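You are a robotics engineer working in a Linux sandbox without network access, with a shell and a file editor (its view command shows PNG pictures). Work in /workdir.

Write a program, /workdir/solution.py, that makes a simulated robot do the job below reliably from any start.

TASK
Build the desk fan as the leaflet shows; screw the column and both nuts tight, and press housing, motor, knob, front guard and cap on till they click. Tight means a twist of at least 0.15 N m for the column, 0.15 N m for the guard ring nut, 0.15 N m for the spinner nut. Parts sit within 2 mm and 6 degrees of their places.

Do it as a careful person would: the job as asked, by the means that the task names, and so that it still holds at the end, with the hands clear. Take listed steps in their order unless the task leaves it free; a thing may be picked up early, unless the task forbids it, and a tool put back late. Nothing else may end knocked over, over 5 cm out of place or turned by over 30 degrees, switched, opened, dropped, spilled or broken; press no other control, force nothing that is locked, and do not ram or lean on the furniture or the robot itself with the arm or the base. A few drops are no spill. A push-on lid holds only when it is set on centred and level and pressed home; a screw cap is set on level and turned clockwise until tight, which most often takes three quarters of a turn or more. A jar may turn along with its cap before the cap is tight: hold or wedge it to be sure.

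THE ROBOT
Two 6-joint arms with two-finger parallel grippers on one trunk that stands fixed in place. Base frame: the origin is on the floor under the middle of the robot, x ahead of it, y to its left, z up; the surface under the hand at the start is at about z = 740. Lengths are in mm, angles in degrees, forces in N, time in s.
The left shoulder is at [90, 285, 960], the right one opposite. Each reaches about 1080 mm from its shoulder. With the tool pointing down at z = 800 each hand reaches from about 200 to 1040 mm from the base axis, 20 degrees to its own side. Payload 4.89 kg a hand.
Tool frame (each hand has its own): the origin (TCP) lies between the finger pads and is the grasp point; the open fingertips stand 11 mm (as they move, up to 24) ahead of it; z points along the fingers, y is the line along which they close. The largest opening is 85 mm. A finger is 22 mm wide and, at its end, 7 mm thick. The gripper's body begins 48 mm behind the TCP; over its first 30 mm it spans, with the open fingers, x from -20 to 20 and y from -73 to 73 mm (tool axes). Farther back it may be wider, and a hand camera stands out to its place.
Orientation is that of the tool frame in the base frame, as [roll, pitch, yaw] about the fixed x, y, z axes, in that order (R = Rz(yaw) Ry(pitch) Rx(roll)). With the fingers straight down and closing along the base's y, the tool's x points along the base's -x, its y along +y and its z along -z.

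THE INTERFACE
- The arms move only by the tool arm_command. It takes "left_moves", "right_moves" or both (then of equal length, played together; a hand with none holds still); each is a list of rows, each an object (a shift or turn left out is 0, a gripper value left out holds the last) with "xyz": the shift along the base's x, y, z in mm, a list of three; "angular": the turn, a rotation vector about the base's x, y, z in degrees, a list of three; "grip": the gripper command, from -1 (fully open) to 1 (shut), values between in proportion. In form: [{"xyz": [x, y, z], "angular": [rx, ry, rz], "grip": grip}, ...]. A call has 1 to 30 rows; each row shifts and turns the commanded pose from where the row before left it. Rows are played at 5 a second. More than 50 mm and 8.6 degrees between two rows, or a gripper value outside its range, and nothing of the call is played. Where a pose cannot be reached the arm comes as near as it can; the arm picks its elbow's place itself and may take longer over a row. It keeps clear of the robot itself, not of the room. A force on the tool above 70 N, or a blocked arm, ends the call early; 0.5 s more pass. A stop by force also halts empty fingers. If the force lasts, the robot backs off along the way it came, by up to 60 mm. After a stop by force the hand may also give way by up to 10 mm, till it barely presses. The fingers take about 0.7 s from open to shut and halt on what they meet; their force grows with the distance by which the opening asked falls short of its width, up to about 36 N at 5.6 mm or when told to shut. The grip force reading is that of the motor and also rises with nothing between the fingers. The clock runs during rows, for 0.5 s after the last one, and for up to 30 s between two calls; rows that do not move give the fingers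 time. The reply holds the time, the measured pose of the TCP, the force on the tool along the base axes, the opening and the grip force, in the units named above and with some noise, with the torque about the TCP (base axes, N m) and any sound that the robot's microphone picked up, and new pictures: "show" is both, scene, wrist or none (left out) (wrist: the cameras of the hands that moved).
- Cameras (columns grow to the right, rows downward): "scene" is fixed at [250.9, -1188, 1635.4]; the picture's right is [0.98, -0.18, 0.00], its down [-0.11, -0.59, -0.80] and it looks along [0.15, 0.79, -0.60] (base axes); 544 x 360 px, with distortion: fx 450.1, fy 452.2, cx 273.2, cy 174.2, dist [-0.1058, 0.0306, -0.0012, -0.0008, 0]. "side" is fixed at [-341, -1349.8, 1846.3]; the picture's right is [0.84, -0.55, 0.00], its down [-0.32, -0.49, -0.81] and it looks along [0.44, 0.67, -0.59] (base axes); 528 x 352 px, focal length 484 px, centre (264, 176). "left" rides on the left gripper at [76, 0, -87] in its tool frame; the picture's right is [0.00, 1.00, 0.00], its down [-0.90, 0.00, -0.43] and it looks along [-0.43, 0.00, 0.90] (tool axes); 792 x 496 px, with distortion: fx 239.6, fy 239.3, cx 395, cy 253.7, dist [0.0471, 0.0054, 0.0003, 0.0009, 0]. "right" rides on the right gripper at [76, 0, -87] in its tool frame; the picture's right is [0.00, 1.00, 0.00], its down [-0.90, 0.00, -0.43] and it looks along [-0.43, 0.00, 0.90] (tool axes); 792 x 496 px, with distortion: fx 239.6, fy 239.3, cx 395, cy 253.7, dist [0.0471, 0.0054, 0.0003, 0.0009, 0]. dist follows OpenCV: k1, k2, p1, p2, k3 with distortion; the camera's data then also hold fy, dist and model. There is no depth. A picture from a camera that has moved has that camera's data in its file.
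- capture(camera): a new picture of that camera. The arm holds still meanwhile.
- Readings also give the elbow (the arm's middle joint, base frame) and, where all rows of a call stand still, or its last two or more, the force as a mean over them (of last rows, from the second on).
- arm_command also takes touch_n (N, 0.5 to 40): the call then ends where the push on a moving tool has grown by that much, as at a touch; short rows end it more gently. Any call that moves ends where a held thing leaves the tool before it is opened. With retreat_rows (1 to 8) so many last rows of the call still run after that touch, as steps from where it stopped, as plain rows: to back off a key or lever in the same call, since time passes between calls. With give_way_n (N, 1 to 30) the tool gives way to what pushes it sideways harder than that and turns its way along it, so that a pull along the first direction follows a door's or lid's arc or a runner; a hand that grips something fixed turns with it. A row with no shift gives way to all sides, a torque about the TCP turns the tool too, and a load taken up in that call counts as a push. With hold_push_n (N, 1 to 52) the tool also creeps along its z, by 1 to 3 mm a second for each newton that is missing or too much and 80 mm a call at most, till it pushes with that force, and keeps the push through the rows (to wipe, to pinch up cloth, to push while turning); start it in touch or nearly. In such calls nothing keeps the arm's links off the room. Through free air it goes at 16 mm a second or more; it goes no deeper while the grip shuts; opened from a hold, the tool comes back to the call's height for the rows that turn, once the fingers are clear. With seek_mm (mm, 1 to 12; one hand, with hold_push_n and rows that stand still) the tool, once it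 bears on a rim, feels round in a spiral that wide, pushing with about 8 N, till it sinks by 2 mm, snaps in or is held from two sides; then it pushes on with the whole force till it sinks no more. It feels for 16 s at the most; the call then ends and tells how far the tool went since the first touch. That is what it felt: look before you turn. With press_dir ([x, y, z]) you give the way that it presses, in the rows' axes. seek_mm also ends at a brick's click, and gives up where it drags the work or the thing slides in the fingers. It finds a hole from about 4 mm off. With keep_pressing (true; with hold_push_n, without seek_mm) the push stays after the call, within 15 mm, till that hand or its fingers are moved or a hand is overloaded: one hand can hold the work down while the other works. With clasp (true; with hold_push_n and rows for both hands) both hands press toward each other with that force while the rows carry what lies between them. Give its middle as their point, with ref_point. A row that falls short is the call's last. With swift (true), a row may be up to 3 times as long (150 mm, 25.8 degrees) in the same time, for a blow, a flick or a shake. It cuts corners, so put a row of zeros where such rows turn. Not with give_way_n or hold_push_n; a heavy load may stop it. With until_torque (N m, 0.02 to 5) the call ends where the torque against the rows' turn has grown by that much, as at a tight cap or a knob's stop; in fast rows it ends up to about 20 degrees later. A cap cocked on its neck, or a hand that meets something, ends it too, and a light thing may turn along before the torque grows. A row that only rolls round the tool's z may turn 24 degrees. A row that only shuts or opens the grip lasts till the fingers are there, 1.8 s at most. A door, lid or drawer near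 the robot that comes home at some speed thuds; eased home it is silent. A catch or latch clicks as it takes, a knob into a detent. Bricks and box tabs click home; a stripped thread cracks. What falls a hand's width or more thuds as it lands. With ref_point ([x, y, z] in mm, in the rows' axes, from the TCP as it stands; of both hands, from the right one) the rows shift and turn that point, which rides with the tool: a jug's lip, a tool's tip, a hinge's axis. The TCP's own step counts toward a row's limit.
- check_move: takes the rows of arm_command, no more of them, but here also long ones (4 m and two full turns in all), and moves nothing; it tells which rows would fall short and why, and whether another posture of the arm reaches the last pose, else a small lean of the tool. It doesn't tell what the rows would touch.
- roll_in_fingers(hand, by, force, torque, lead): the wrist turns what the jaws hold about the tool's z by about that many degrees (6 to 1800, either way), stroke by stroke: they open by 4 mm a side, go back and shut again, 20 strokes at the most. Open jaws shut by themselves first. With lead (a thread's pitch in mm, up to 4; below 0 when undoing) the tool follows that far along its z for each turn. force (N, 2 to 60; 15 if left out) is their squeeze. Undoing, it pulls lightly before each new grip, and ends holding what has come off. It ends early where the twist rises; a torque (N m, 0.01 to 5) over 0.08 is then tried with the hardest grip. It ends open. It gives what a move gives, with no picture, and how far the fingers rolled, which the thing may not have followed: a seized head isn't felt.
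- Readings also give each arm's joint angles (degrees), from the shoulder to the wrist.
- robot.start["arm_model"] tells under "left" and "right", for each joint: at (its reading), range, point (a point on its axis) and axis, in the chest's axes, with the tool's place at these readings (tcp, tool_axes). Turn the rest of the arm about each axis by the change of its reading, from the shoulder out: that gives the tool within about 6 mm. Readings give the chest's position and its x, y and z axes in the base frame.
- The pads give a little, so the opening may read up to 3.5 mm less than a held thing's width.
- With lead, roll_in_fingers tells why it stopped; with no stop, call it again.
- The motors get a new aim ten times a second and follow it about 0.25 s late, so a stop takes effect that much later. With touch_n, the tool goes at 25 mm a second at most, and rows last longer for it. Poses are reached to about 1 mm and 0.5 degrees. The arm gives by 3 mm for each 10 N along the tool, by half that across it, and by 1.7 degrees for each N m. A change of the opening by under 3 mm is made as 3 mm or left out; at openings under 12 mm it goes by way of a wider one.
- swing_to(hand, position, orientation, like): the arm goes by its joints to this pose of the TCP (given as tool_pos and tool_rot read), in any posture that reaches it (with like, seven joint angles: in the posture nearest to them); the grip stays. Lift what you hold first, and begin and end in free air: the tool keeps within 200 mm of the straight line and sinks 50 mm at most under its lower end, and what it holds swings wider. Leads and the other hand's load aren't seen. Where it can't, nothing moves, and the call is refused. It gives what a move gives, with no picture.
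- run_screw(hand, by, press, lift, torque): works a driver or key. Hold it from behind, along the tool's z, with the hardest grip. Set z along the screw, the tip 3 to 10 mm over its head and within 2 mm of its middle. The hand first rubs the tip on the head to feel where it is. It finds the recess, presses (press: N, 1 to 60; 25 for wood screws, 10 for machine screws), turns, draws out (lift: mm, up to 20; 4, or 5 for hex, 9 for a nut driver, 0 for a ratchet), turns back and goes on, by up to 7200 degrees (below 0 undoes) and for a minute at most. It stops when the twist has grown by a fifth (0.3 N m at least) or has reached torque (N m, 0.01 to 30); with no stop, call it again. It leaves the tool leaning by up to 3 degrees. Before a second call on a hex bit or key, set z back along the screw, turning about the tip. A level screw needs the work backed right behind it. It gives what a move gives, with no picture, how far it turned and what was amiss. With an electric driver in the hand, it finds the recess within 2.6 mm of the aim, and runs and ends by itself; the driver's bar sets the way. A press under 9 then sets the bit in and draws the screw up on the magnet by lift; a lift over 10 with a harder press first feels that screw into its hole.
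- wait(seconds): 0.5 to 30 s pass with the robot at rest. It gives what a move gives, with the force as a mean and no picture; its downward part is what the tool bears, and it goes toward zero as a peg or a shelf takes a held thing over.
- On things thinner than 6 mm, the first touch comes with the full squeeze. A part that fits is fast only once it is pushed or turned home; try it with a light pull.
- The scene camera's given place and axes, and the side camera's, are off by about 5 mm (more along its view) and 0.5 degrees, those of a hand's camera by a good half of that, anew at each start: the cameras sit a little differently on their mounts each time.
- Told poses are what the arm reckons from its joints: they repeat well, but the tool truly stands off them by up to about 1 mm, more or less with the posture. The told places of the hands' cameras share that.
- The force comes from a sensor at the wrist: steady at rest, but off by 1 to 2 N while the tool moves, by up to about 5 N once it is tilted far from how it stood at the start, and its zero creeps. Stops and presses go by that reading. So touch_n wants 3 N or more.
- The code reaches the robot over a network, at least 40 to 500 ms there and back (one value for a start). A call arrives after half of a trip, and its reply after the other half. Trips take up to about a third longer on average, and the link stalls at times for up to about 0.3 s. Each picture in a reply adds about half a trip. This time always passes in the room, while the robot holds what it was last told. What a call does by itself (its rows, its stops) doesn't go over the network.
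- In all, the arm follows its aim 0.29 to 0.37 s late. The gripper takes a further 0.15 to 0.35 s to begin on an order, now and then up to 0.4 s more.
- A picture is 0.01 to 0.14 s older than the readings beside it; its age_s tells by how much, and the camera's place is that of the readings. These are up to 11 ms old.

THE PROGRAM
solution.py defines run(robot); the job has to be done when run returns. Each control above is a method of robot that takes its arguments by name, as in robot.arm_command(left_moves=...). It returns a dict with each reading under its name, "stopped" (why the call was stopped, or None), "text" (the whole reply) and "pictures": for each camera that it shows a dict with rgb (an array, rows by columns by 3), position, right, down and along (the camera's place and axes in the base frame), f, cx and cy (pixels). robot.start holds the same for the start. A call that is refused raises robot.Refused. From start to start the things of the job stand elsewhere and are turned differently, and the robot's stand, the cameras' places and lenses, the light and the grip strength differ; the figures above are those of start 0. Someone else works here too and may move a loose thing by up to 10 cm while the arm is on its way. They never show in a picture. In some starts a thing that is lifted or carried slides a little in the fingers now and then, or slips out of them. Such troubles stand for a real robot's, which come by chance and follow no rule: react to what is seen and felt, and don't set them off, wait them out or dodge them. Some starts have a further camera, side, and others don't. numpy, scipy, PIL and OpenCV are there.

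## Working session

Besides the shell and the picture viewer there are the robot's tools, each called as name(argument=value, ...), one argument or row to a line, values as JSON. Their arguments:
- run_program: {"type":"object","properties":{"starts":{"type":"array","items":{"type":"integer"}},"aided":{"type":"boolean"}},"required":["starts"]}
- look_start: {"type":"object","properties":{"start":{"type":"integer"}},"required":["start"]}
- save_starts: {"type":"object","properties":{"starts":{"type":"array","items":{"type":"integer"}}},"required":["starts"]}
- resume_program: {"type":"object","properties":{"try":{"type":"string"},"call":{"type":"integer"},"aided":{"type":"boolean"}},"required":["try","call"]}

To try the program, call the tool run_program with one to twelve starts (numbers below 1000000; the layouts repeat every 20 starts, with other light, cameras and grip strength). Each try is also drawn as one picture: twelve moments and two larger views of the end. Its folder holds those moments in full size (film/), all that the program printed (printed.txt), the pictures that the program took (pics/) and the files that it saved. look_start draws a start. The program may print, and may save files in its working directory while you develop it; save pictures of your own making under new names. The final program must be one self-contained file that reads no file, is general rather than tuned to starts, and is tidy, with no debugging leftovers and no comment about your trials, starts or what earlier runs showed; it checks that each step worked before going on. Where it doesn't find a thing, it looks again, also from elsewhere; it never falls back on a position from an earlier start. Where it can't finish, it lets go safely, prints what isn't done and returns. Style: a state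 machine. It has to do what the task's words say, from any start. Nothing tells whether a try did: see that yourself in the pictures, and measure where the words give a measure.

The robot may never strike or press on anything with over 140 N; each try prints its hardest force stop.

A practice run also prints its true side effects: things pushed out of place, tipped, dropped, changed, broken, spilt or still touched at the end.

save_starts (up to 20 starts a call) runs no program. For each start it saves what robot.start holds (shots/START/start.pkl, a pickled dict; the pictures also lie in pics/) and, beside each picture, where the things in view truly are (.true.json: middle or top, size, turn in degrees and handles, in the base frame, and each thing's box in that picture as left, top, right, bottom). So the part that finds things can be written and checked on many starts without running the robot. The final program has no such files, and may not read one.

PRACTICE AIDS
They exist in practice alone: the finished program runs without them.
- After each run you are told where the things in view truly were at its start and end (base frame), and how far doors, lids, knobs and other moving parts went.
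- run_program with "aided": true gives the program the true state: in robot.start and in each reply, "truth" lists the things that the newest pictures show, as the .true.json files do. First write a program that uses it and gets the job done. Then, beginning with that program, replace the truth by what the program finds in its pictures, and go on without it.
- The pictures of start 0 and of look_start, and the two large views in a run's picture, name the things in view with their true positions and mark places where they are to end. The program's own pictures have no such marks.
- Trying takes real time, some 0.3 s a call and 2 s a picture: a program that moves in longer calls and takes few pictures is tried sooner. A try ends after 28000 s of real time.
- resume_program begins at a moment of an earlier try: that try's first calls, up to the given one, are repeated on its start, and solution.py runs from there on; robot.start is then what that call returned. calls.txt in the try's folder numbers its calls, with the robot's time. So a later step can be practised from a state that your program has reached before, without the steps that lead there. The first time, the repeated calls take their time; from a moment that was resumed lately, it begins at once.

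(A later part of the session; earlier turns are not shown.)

run_program(
  starts=[238,239,240,241,242,244,245,247,248,255],
  aided=false,
)

```text
start 238: the program ran to its end; ended at 1347 s after 644 calls; force stops 0; side effects: none; picture: runs/065_start238/film.png
truly, at the start (base frame, mm): desk fan base middle [542.0, 57.0, 769.0], turned -47.0 degrees; ballast weight middle [545.0, 201.0, 751.0], turned -77.0 degrees; ballast weight middle [579.0, 261.0, 751.0], turned 21.0 degrees; battery pack middle [524.0, 267.0, 751.0], turned 179.0 degrees; speed switch middle [603.0, 457.0, 759.0], turned 26.0 degrees; base cover middle [725.0, 129.0, 755.0], turned -85.0 degrees; rear guard middle [731.0, 321.0, 760.0], turned 5.0 degrees; propeller middle [704.0, -156.0, 752.0], turned 101.0 degrees; column middle [550.0, 388.0, 754.0], turned 81.0 degrees; speed knob middle [712.0, -28.0, 747.0], turned -101.0 degrees; motor housing middle [536.0, -90.0, 770.0], turned 178.0 degrees; desk fan motor middle [572.0, -222.0, 754.0], turned -84.0 degrees; guard ring nut middle [481.0, -246.0, 746.0], turned -76.0 degrees; spinner nut middle [550.0, -324.0, 749.0], turned 171.0 degrees; front guard middle [754.0, -369.0, 767.0], turned -78.0 degrees; hub cap middle [784.0, -23.0, 747.0], turned -169.0 degrees
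truly, at the end (base frame, mm): desk fan base middle [549.0, 55.0, 769.0], turned -51.0 degrees; ballast weight middle [529.0, 80.0, 755.0], turned -51.0 degrees; ballast weight middle [569.0, 31.0, 755.0], turned -51.0 degrees; battery pack middle [575.0, 76.0, 755.0], turned 129.0 degrees; base cover middle [549.0, 55.0, 769.0], turned -51.0 degrees; rear guard middle [550.0, 55.0, 904.0], turned -22.0 degrees; propeller middle [547.0, 56.0, 924.0], turned 105.0 degrees; column middle [549.0, 55.0, 817.0], turned -61.0 degrees; speed knob middle [521.0, 32.0, 782.0], turned -78.0 degrees; motor housing middle [549.0, 55.0, 869.0], turned -173.0 degrees; desk fan motor middle [549.0, 55.0, 910.0], turned 169.0 degrees; guard ring nut middle [549.0, 55.0, 893.0], turned -62.0 degrees; spinner nut middle [549.0, 55.0, 945.0], turned 161.0 degrees; front guard middle [550.0, 55.0, 945.0], turned -31.0 degrees; hub cap middle [550.0, 55.0, 970.0], turned -152.0 degrees
the fan is built

start 239: the program ran to its end; ended at 1295 s after 604 calls; force stops 0; side effects: none; picture: runs/065_start239/film.png
truly, at the start (base frame, mm): desk fan base middle [547.0, 24.0, 769.0], turned 159.0 degrees; ballast weight middle [503.0, 241.0, 751.0], turned 5.0 degrees; ballast weight middle [600.0, 234.0, 751.0], turned 144.0 degrees; battery pack middle [629.0, 364.0, 751.0], turned 109.0 degrees; speed switch middle [549.0, 229.0, 759.0], turned 15.0 degrees; base cover middle [739.0, 146.0, 755.0], turned -67.0 degrees; rear guard middle [754.0, 361.0, 760.0], turned -94.0 degrees; propeller middle [693.0, -226.0, 752.0], turned -83.0 degrees; column middle [560.0, 340.0, 754.0], turned 19.0 degrees; speed knob middle [807.0, -1.0, 747.0], turned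 -80.0 degrees; motor housing middle [526.0, -136.0, 770.0], turned -71.0 degrees; desk fan motor middle [558.0, -244.0, 754.0], turned 19.0 degrees; guard ring nut middle [566.0, -323.0, 746.0], turned -95.0 degrees; spinner nut middle [556.0, -394.0, 749.0], turned -80.0 degrees; front guard middle [699.0, -405.0, 767.0], turned -85.0 degrees; hub cap middle [744.0, -89.0, 747.0], turned 94.0 degrees
truly, at the end (base frame, mm): desk fan base middle [546.0, 28.0, 769.0], turned 158.0 degrees; ballast weight middle [516.0, 40.0, 755.0], turned 158.0 degrees; ballast weight middle [575.0, 16.0, 755.0], turned -22.0 degrees; speed switch middle [559.0, 61.0, 763.0], turned 68.0 degrees; base cover middle [546.0, 27.0, 769.0], turned 158.0 degrees; rear guard middle [545.0, 27.0, 904.0], turned -136.0 degrees; propeller middle [548.0, 28.0, 924.0], turned -58.0 degrees; column middle [546.0, 28.0, 817.0], turned -157.0 degrees; speed knob middle [559.0, 61.0, 782.0], turned -100.0 degrees; motor housing middle [546.0, 28.0, 869.0], turned -66.0 degrees; desk fan motor middle [546.0, 28.0, 910.0], turned 143.0 degrees; guard ring nut middle [546.0, 28.0, 893.0], turned -63.0 degrees; spinner nut middle [546.0, 28.0, 945.0], turned -62.0 degrees; front guard middle [545.0, 27.0, 945.0], turned -43.0 degrees; hub cap middle [545.0, 27.0, 970.0], turned 107.0 degrees
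pick: the fingers did not close on the propeller
the fan is built

start 240: the program ran to its end; ended at 1381 s after 746 calls; force stops 0; side effects: none; picture: runs/065_start240/film.png
truly, at the start (base frame, mm): desk fan base middle [450.0, -33.0, 769.0], turned -89.0 degrees; ballast weight middle [339.0, -62.0, 751.0], turned 157.0 degrees; ballast weight middle [302.0, 280.0, 751.0], turned 162.0 degrees; battery pack middle [628.0, 326.0, 751.0], turned -106.0 degrees; speed switch middle [350.0, 250.0, 759.0], turned -135.0 degrees; base cover middle [432.0, 127.0, 755.0], turned 163.0 degrees; rear guard middle [502.0, 337.0, 760.0], turned -94.0 degrees; propeller middle [522.0, -201.0, 752.0], turned 94.0 degrees; column middle [327.0, 384.0, 754.0], turned 167.0 degrees; speed knob middle [560.0, 62.0, 747.0], turned -107.0 degrees; motor housing middle [370.0, -206.0, 770.0], turned -90.0 degrees; desk fan motor middle [281.0, -158.0, 754.0], turned 111.0 degrees; guard ring nut middle [343.0, -291.0, 746.0], turned -89.0 degrees; spinner nut middle [303.0, -401.0, 749.0], turned -116.0 degrees; front guard middle [510.0, -405.0, 767.0], turned -61.0 degrees; hub cap middle [582.0, -58.0, 747.0], turned -85.0 degrees
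truly, at the end (base frame, mm): desk fan base middle [452.0, -33.0, 769.0], turned -90.0 degrees; ballast weight middle [452.0, -1.0, 755.0], turned 90.0 degrees; ballast weight middle [452.0, -65.0, 755.0], turned -90.0 degrees; battery pack middle [484.0, -33.0, 755.0], turned 90.0 degrees; speed switch middle [416.0, -33.0, 763.0], turned -1.0 degrees; base cover middle [451.0, -33.0, 769.0], turned -90.0 degrees; rear guard middle [451.0, -33.0, 904.0], turned -148.0 degrees; propeller middle [450.0, -32.0, 924.0], turned 95.0 degrees; column middle [452.0, -33.0, 817.0], turned 158.0 degrees; speed knob middle [416.0, -33.0, 782.0], turned -167.0 degrees; motor housing middle [452.0, -33.0, 869.0], turned -79.0 degrees; desk fan motor middle [452.0, -33.0, 910.0], turned -57.0 degrees; guard ring nut middle [452.0, -33.0, 893.0], turned -65.0 degrees; spinner nut middle [452.0, -33.0, 945.0], turned -125.0 degrees; front guard middle [451.0, -33.0, 945.0], turned -17.0 degrees; hub cap middle [451.0, -33.0, 970.0], turned -34.0 degrees
carry: the hub cap slipped out of the fingers
the fan is built

start 241: the program ran to its end; ended at 1283 s after 583 calls; force stops 0; side effects: none; picture: runs/065_start241/film.png
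truly, at the start (base frame, mm): desk fan base middle [701.0, 28.0, 769.0], turned -95.0 degrees; ballast weight middle [764.0, -129.0, 751.0], turned 37.0 degrees; ballast weight middle [642.0, 143.0, 751.0], turned 68.0 degrees; battery pack middle [678.0, 192.0, 751.0], turned 8.0 degrees; speed switch middle [901.0, 126.0, 759.0], turned -167.0 degrees; base cover middle [803.0, 183.0, 755.0], turned -94.0 degrees; rear guard middle [843.0, 384.0, 760.0], turned -101.0 degrees; propeller middle [870.0, -145.0, 752.0], turned 180.0 degrees; column middle [637.0, 376.0, 773.0], turned -112.0 degrees; speed knob middle [915.0, 58.0, 747.0], turned -88.0 degrees; motor housing middle [675.0, -122.0, 770.0], turned -69.0 degrees; desk fan motor middle [598.0, -94.0, 778.0], turned -62.0 degrees; guard ring nut middle [604.0, -258.0, 746.0], turned -97.0 degrees; spinner nut middle [641.0, -328.0, 749.0], turned -133.0 degrees; front guard middle [782.0, -297.0, 767.0], turned -87.0 degrees; hub cap middle [902.0, -31.0, 747.0], turned -93.0 degrees
truly, at the end (base frame, mm): desk fan base middle [705.0, 32.0, 769.0], turned -96.0 degrees; ballast weight middle [702.0, 0.0, 755.0], turned -96.0 degrees; ballast weight middle [708.0, 64.0, 755.0], turned 84.0 degrees; battery pack middle [738.0, 29.0, 755.0], turned -96.0 degrees; speed switch middle [669.0, 36.0, 763.0], turned -6.0 degrees; base cover middle [705.0, 32.0, 769.0], turned -96.0 degrees; rear guard middle [705.0, 33.0, 904.0], turned -134.0 degrees; propeller middle [705.0, 30.0, 924.0], turned -178.0 degrees; column middle [705.0, 32.0, 817.0], turned -163.0 degrees; speed knob middle [669.0, 36.0, 782.0], turned -146.0 degrees; motor housing middle [705.0, 32.0, 869.0], turned -63.0 degrees;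 desk fan motor middle [705.0, 32.0, 910.0], turned -53.0 degrees; guard ring nut middle [705.0, 32.0, 893.0], turned -91.0 degrees; spinner nut middle [705.0, 32.0, 945.0], turned -150.0 degrees; front guard middle [705.0, 33.0, 945.0], turned -60.0 degrees; hub cap middle [705.0, 33.0, 970.0], turned -64.0 degrees
pick: the fingers did not close on the battery pack
the fan is built

start 242: the program ran to its end; ended at 1219 s after 603 calls; force stops 0; side effects: none; picture: runs/065_start242/film.png
truly, at the start (base frame, mm): desk fan base middle [649.0, -10.0, 769.0], turned -82.0 degrees; ballast weight middle [559.0, 289.0, 751.0], turned 79.0 degrees; ballast weight middle [590.0, 101.0, 751.0], turned 131.0 degrees; battery pack middle [666.0, 387.0, 751.0], turned -70.0 degrees; speed switch middle [525.0, 67.0, 759.0], turned 105.0 degrees; base cover middle [706.0, 144.0, 755.0], turned -89.0 degrees; rear guard middle [785.0, 332.0, 760.0], turned -95.0 degrees; propeller middle [672.0, -194.0, 752.0], turned 122.0 degrees; column middle [642.0, 300.0, 754.0], turned 143.0 degrees; speed knob middle [759.0, 33.0, 747.0], turned -86.0 degrees; motor housing middle [525.0, -88.0, 770.0], turned -67.0 degrees; desk fan motor middle [472.0, -223.0, 778.0], turned -60.0 degrees; guard ring nut middle [534.0, -328.0, 746.0], turned -101.0 degrees; spinner nut middle [547.0, -398.0, 749.0], turned -75.0 degrees; front guard middle [708.0, -386.0, 767.0], turned -113.0 degrees; hub cap middle [769.0, -61.0, 747.0], turned -86.0 degrees
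truly, at the end (base frame, mm): desk fan base middle [656.0, -6.0, 769.0], turned -85.0 degrees; ballast weight middle [658.0, -38.0, 755.0], turned 95.0 degrees; ballast weight middle [653.0, 25.0, 755.0], turned 94.0 degrees; battery pack middle [689.0, -3.0, 755.0], turned -86.0 degrees; speed switch middle [620.0, -9.0, 763.0], turned -85.0 degrees; base cover middle [656.0, -6.0, 769.0], turned -85.0 degrees; rear guard middle [656.0, -6.0, 904.0], turned -128.0 degrees; propeller middle [654.0, -7.0, 924.0], turned 127.0 degrees; column middle [656.0, -6.0, 817.0], turned -160.0 degrees; speed knob middle [620.0, -9.0, 782.0], turned -51.0 degrees; motor housing middle [656.0, -6.0, 869.0], turned -66.0 degrees; desk fan motor middle [656.0, -6.0, 910.0], turned -46.0 degrees; guard ring nut middle [656.0, -6.0, 893.0], turned -90.0 degrees; spinner nut middle [656.0, -6.0, 945.0], turned -66.0 degrees; front guard middle [656.0, -6.0, 945.0], turned -76.0 degrees; hub cap middle [656.0, -6.0, 970.0], turned -32.0 degrees
pick: the fingers did not close on the ballast weight
carry: the hub cap slipped out of the fingers
the fan is built

start 244: the program ran to its end; ended at 1132 s after 563 calls; force stops 0; side effects: none; picture: runs/065_start244/film.png
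truly, at the start (base frame, mm): desk fan base middle [637.0, -18.0, 769.0], turned -91.0 degrees; ballast weight middle [474.0, 297.0, 751.0], turned 77.0 degrees; ballast weight middle [530.0, 120.0, 751.0], turned 151.0 degrees; battery pack middle [604.0, 383.0, 751.0], turned 21.0 degrees; speed switch middle [539.0, 29.0, 759.0], turned 152.0 degrees; base cover middle [686.0, 142.0, 755.0], turned -98.0 degrees; rear guard middle [739.0, 364.0, 760.0], turned -71.0 degrees; propeller middle [750.0, -171.0, 752.0], turned 162.0 degrees; column middle [544.0, 350.0, 754.0], turned -96.0 degrees; speed knob middle [738.0, -31.0, 747.0], turned -96.0 degrees; motor housing middle [523.0, -150.0, 770.0], turned -142.0 degrees; desk fan motor middle [644.0, -216.0, 778.0], turned -111.0 degrees; guard ring nut middle [557.0, -288.0, 746.0], turned -74.0 degrees; spinner nut middle [476.0, -292.0, 749.0], turned -121.0 degrees; front guard middle [774.0, -370.0, 767.0], turned -147.0 degrees; hub cap middle [799.0, -33.0, 747.0], turned -80.0 degrees
truly, at the end (base frame, mm): desk fan base middle [638.0, -20.0, 769.0], turned -92.0 degrees; ballast weight middle [637.0, -52.0, 755.0], turned -92.0 degrees; ballast weight middle [640.0, 11.0, 755.0], turned 88.0 degrees; battery pack middle [672.0, -22.0, 755.0], turned -92.0 degrees; speed switch middle [602.0, -19.0, 763.0], turned -92.0 degrees; base cover middle [639.0, -21.0, 769.0], turned -93.0 degrees; rear guard middle [638.0, -20.0, 904.0], turned -103.0 degrees; propeller middle [637.0, -22.0, 924.0], turned 157.0 degrees; column middle [638.0, -20.0, 817.0], turned 153.0 degrees; speed knob middle [602.0, -19.0, 782.0], turned -99.0 degrees; motor housing middle [638.0, -20.0, 869.0], turned -132.0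 degrees; desk fan motor middle [638.0, -20.0, 910.0], turned -102.0 degrees; guard ring nut middle [638.0, -20.0, 893.0], turned -55.0 degrees; spinner nut middle [638.0, -20.0, 945.0], turned -140.0 degrees; front guard middle [638.0, -20.0, 945.0], turned -118.0 degrees; hub cap middle [638.0, -20.0, 970.0], turned -108.0 degrees
the fan is built

start 245: the program ran to its end; ended at 1189 s after 606 calls; force stops 0; side effects: none; picture: runs/065_start245/film.png
truly, at the start (base frame, mm): desk fan base middle [584.0, 37.0, 769.0], turned 31.0 degrees; ballast weight middle [746.0, 101.0, 751.0], turned -128.0 degrees; ballast weight middle [667.0, 170.0, 751.0], turned 15.0 degrees; battery pack middle [607.0, 205.0, 751.0], turned -136.0 degrees; speed switch middle [783.0, -79.0, 759.0], turned -25.0 degrees; base cover middle [853.0, 151.0, 755.0], turned 0.0 degrees; rear guard middle [822.0, 364.0, 760.0], turned -106.0 degrees; propeller middle [836.0, -181.0, 752.0], turned -160.0 degrees; column middle [677.0, 356.0, 754.0], turned 53.0 degrees; speed knob middle [734.0, -72.0, 747.0], turned -54.0 degrees; motor housing middle [655.0, -104.0, 770.0], turned -161.0 degrees; desk fan motor middle [644.0, -246.0, 754.0], turned -34.0 degrees; guard ring nut middle [659.0, -329.0, 746.0], turned -38.0 degrees; spinner nut middle [787.0, -287.0, 749.0], turned -80.0 degrees; front guard middle [804.0, -404.0, 767.0], turned -82.0 degrees; hub cap middle [786.0, 7.0, 747.0], turned -101.0 degrees
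truly, at the end (base frame, mm): desk fan base middle [585.0, 38.0, 769.0], turned 29.0 degrees; ballast weight middle [613.0, 53.0, 755.0], turned -151.0 degrees; ballast weight middle [558.0, 23.0, 755.0], turned -151.0 degrees; battery pack middle [569.0, 66.0, 755.0], turned -150.0 degrees; speed switch middle [602.0, 6.0, 763.0], turned -151.0 degrees; base cover middle [585.0, 38.0, 769.0], turned 28.0 degrees; rear guard middle [585.0, 39.0, 904.0], turned -146.0 degrees; propeller middle [585.0, 36.0, 924.0], turned -158.0 degrees; column middle [585.0, 38.0, 817.0], turned -135.0 degrees; speed knob middle [602.0, 6.0, 782.0], turned -102.0 degrees; motor housing middle [585.0, 38.0, 869.0], turned -151.0 degrees; desk fan motor middle [585.0, 38.0, 910.0], turned 129.0 degrees; guard ring nut middle [585.0, 38.0, 893.0], turned -11.0 degrees; spinner nut middle [585.0, 38.0, 945.0], turned -75.0 degrees; front guard middle [585.0, 39.0, 945.0], turned -37.0 degrees; hub cap middle [585.0, 39.0, 970.0], turned -87.0 degrees
the fan is built

start 247: the program ran to its end; ended at 1247 s after 587 calls; force stops 0; side effects: none; picture: runs/065_start247/film.png
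truly, at the start (base frame, mm): desk fan base middle [607.0, 19.0, 769.0], turned -130.0 degrees; ballast weight middle [609.0, 305.0, 751.0], turned 65.0 degrees; ballast weight middle [599.0, 411.0, 751.0], turned 179.0 degrees; battery pack middle [824.0, 428.0, 751.0], turned 111.0 degrees; speed switch middle [675.0, 137.0, 759.0], turned 148.0 degrees; base cover middle [821.0, 109.0, 755.0], turned -90.0 degrees; rear guard middle [814.0, 311.0, 760.0], turned -90.0 degrees; propeller middle [789.0, -189.0, 752.0], turned -178.0 degrees; column middle [678.0, 398.0, 754.0], turned 177.0 degrees; speed knob middle [872.0, 10.0, 747.0], turned 2.0 degrees; motor housing middle [635.0, -117.0, 770.0], turned -102.0 degrees; desk fan motor middle [621.0, -249.0, 778.0], turned -115.0 degrees; guard ring nut middle [683.0, -263.0, 746.0], turned -90.0 degrees; spinner nut middle [642.0, -377.0, 749.0], turned 138.0 degrees; front guard middle [879.0, -358.0, 767.0], turned -71.0 degrees; hub cap middle [759.0, -82.0, 747.0], turned 38.0 degrees
truly, at the end (base frame, mm): desk fan base middle [609.0, 19.0, 769.0], turned -131.0 degrees; ballast weight middle [588.0, -6.0, 755.0], turned -132.0 degrees; ballast weight middle [631.0, 42.0, 755.0], turned -131.0 degrees; battery pack middle [634.0, -3.0, 755.0], turned -132.0 degrees; speed switch middle [582.0, 43.0, 763.0], turned -132.0 degrees; base cover middle [610.0, 19.0, 769.0], turned -132.0 degrees; rear guard middle [609.0, 19.0, 904.0], turned -120.0 degrees; propeller middle [609.0, 17.0, 924.0], turned -163.0 degrees; column middle [609.0, 19.0, 817.0], turned -142.0 degrees; speed knob middle [582.0, 43.0, 782.0], turned 50.0 degrees; motor housing middle [609.0, 19.0, 869.0], turned -101.0 degrees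; desk fan motor middle [609.0, 19.0, 910.0], turned -99.0 degrees; guard ring nut middle [609.0, 19.0, 893.0], turned -74.0 degrees; spinner nut middle [609.0, 19.0, 945.0], turned 152.0 degrees; front guard middle [609.0, 19.0, 945.0], turned -46.0 degrees; hub cap middle [609.0, 19.0, 970.0], turned 48.0 degrees
inspect: the base cover is not where it was
the fan is built

start 248: the program ran to its end; ended at 1156 s after 545 calls; force stops 0; side effects: none; picture: runs/065_start248/film.png
truly, at the start (base frame, mm): desk fan base middle [745.0, 35.0, 769.0], turned -90.0 degrees; ballast weight middle [628.0, 190.0, 751.0], turned -100.0 degrees; ballast weight middle [640.0, 138.0, 751.0], turned -94.0 degrees; battery pack middle [651.0, 338.0, 751.0], turned 93.0 degrees; speed switch middle [567.0, 149.0, 759.0], turned -32.0 degrees; base cover middle [810.0, 196.0, 755.0], turned -97.0 degrees; rear guard middle [789.0, 388.0, 760.0], turned 177.0 degrees; propeller middle [832.0, -143.0, 752.0], turned 117.0 degrees; column middle [652.0, 399.0, 773.0], turned -91.0 degrees; speed knob middle [845.0, 64.0, 747.0], turned -97.0 degrees; motor housing middle [621.0, 26.0, 770.0], turned 116.0 degrees; desk fan motor middle [688.0, -166.0, 778.0], turned -90.0 degrees; guard ring nut middle [661.0, -261.0, 746.0], turned -66.0 degrees; spinner nut middle [600.0, -350.0, 749.0], turned -61.0 degrees; front guard middle [802.0, -322.0, 767.0], turned -78.0 degrees; hub cap middle [870.0, -7.0, 747.0], turned -142.0 degrees
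truly, at the end (base frame, mm): desk fan base middle [750.0, 39.0, 769.0], turned -89.0 degrees; ballast weight middle [750.0, 71.0, 755.0], turned -89.0 degrees; ballast weight middle [751.0, 7.0, 755.0], turned 91.0 degrees; battery pack middle [783.0, 40.0, 755.0], turned -89.0 degrees; speed switch middle [714.0, 38.0, 763.0], turned 91.0 degrees; base cover middle [750.0, 39.0, 769.0], turned -90.0 degrees; rear guard middle [749.0, 39.0, 904.0], turned 136.0 degrees; propeller middle [748.0, 39.0, 924.0], turned 117.0 degrees; column middle [750.0, 39.0, 817.0], turned -134.0 degrees; speed knob middle [714.0, 38.0, 782.0], turned -140.0 degrees; motor housing middle [750.0, 39.0, 869.0], turned 114.0 degrees; desk fan motor middle [750.0, 39.0, 910.0], turned -80.0 degrees; guard ring nut middle [750.0, 39.0, 893.0], turned -59.0 degrees; spinner nut middle [750.0, 39.0, 945.0], turned -57.0 degrees; front guard middle [749.0, 39.0, 945.0], turned -47.0 degrees; hub cap middle [749.0, 39.0, 970.0], turned -81.0 degrees
the fan is built

start 255: the program ran to its end; ended at 1395 s after 747 calls; force stops 0; side effects: none; picture: runs/065_start255/film.png
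truly, at the start (base frame, mm): desk fan base middle [407.0, -36.0, 769.0], turned -92.0 degrees; ballast weight middle [284.0, 75.0, 751.0], turned 154.0 degrees; ballast weight middle [405.0, 75.0, 751.0], turned -11.0 degrees; battery pack middle [349.0, 214.0, 751.0], turned 177.0 degrees; speed switch middle [274.0, 362.0, 759.0], turned -110.0 degrees; base cover middle [524.0, 123.0, 755.0], turned -171.0 degrees; rear guard middle [577.0, 323.0, 760.0], turned -87.0 degrees; propeller middle [537.0, -196.0, 752.0], turned 119.0 degrees; column middle [387.0, 303.0, 754.0], turned -160.0 degrees; speed knob middle [517.0, 13.0, 747.0], turned -139.0 degrees; motor housing middle [279.0, -123.0, 770.0], turned -75.0 degrees; desk fan motor middle [347.0, -208.0, 778.0], turned -124.0 degrees; guard ring nut middle [333.0, -290.0, 746.0], turned -95.0 degrees; spinner nut middle [309.0, -355.0, 749.0], turned -83.0 degrees; front guard middle [491.0, -398.0, 767.0], turned -81.0 degrees; hub cap middle [572.0, -70.0, 747.0], turned -93.0 degrees
truly, at the end (base frame, mm): desk fan base middle [417.0, -35.0, 769.0], turned -87.0 degrees; ballast weight middle [419.0, -67.0, 755.0], turned -87.0 degrees; ballast weight middle [415.0, -3.0, 755.0], turned -87.0 degrees; battery pack middle [449.0, -33.0, 755.0], turned 93.0 degrees; speed switch middle [381.0, -37.0, 763.0], turned -177.0 degrees; base cover middle [417.0, -35.0, 769.0], turned -87.0 degrees; rear guard middle [417.0, -35.0, 904.0], turned -138.0 degrees; propeller middle [415.0, -36.0, 924.0], turned 140.0 degrees; column middle [417.0, -35.0, 817.0], turned -84.0 degrees; speed knob middle [381.0, -37.0, 782.0], turned -91.0 degrees; motor housing middle [417.0, -35.0, 869.0], turned -77.0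 degrees; desk fan motor middle [417.0, -35.0, 910.0], turned -110.0 degrees; guard ring nut middle [417.0, -35.0, 893.0], turned -89.0 degrees; spinner nut middle [417.0, -35.0, 945.0], turned -91.0 degrees; front guard middle [417.0, -35.0, 945.0], turned -36.0 degrees; hub cap middle [417.0, -35.0, 970.0], turned -64.0 degrees
inspect: the base cover is not where it was
carry: the base cover slipped out of the fingers
the fan is built
```

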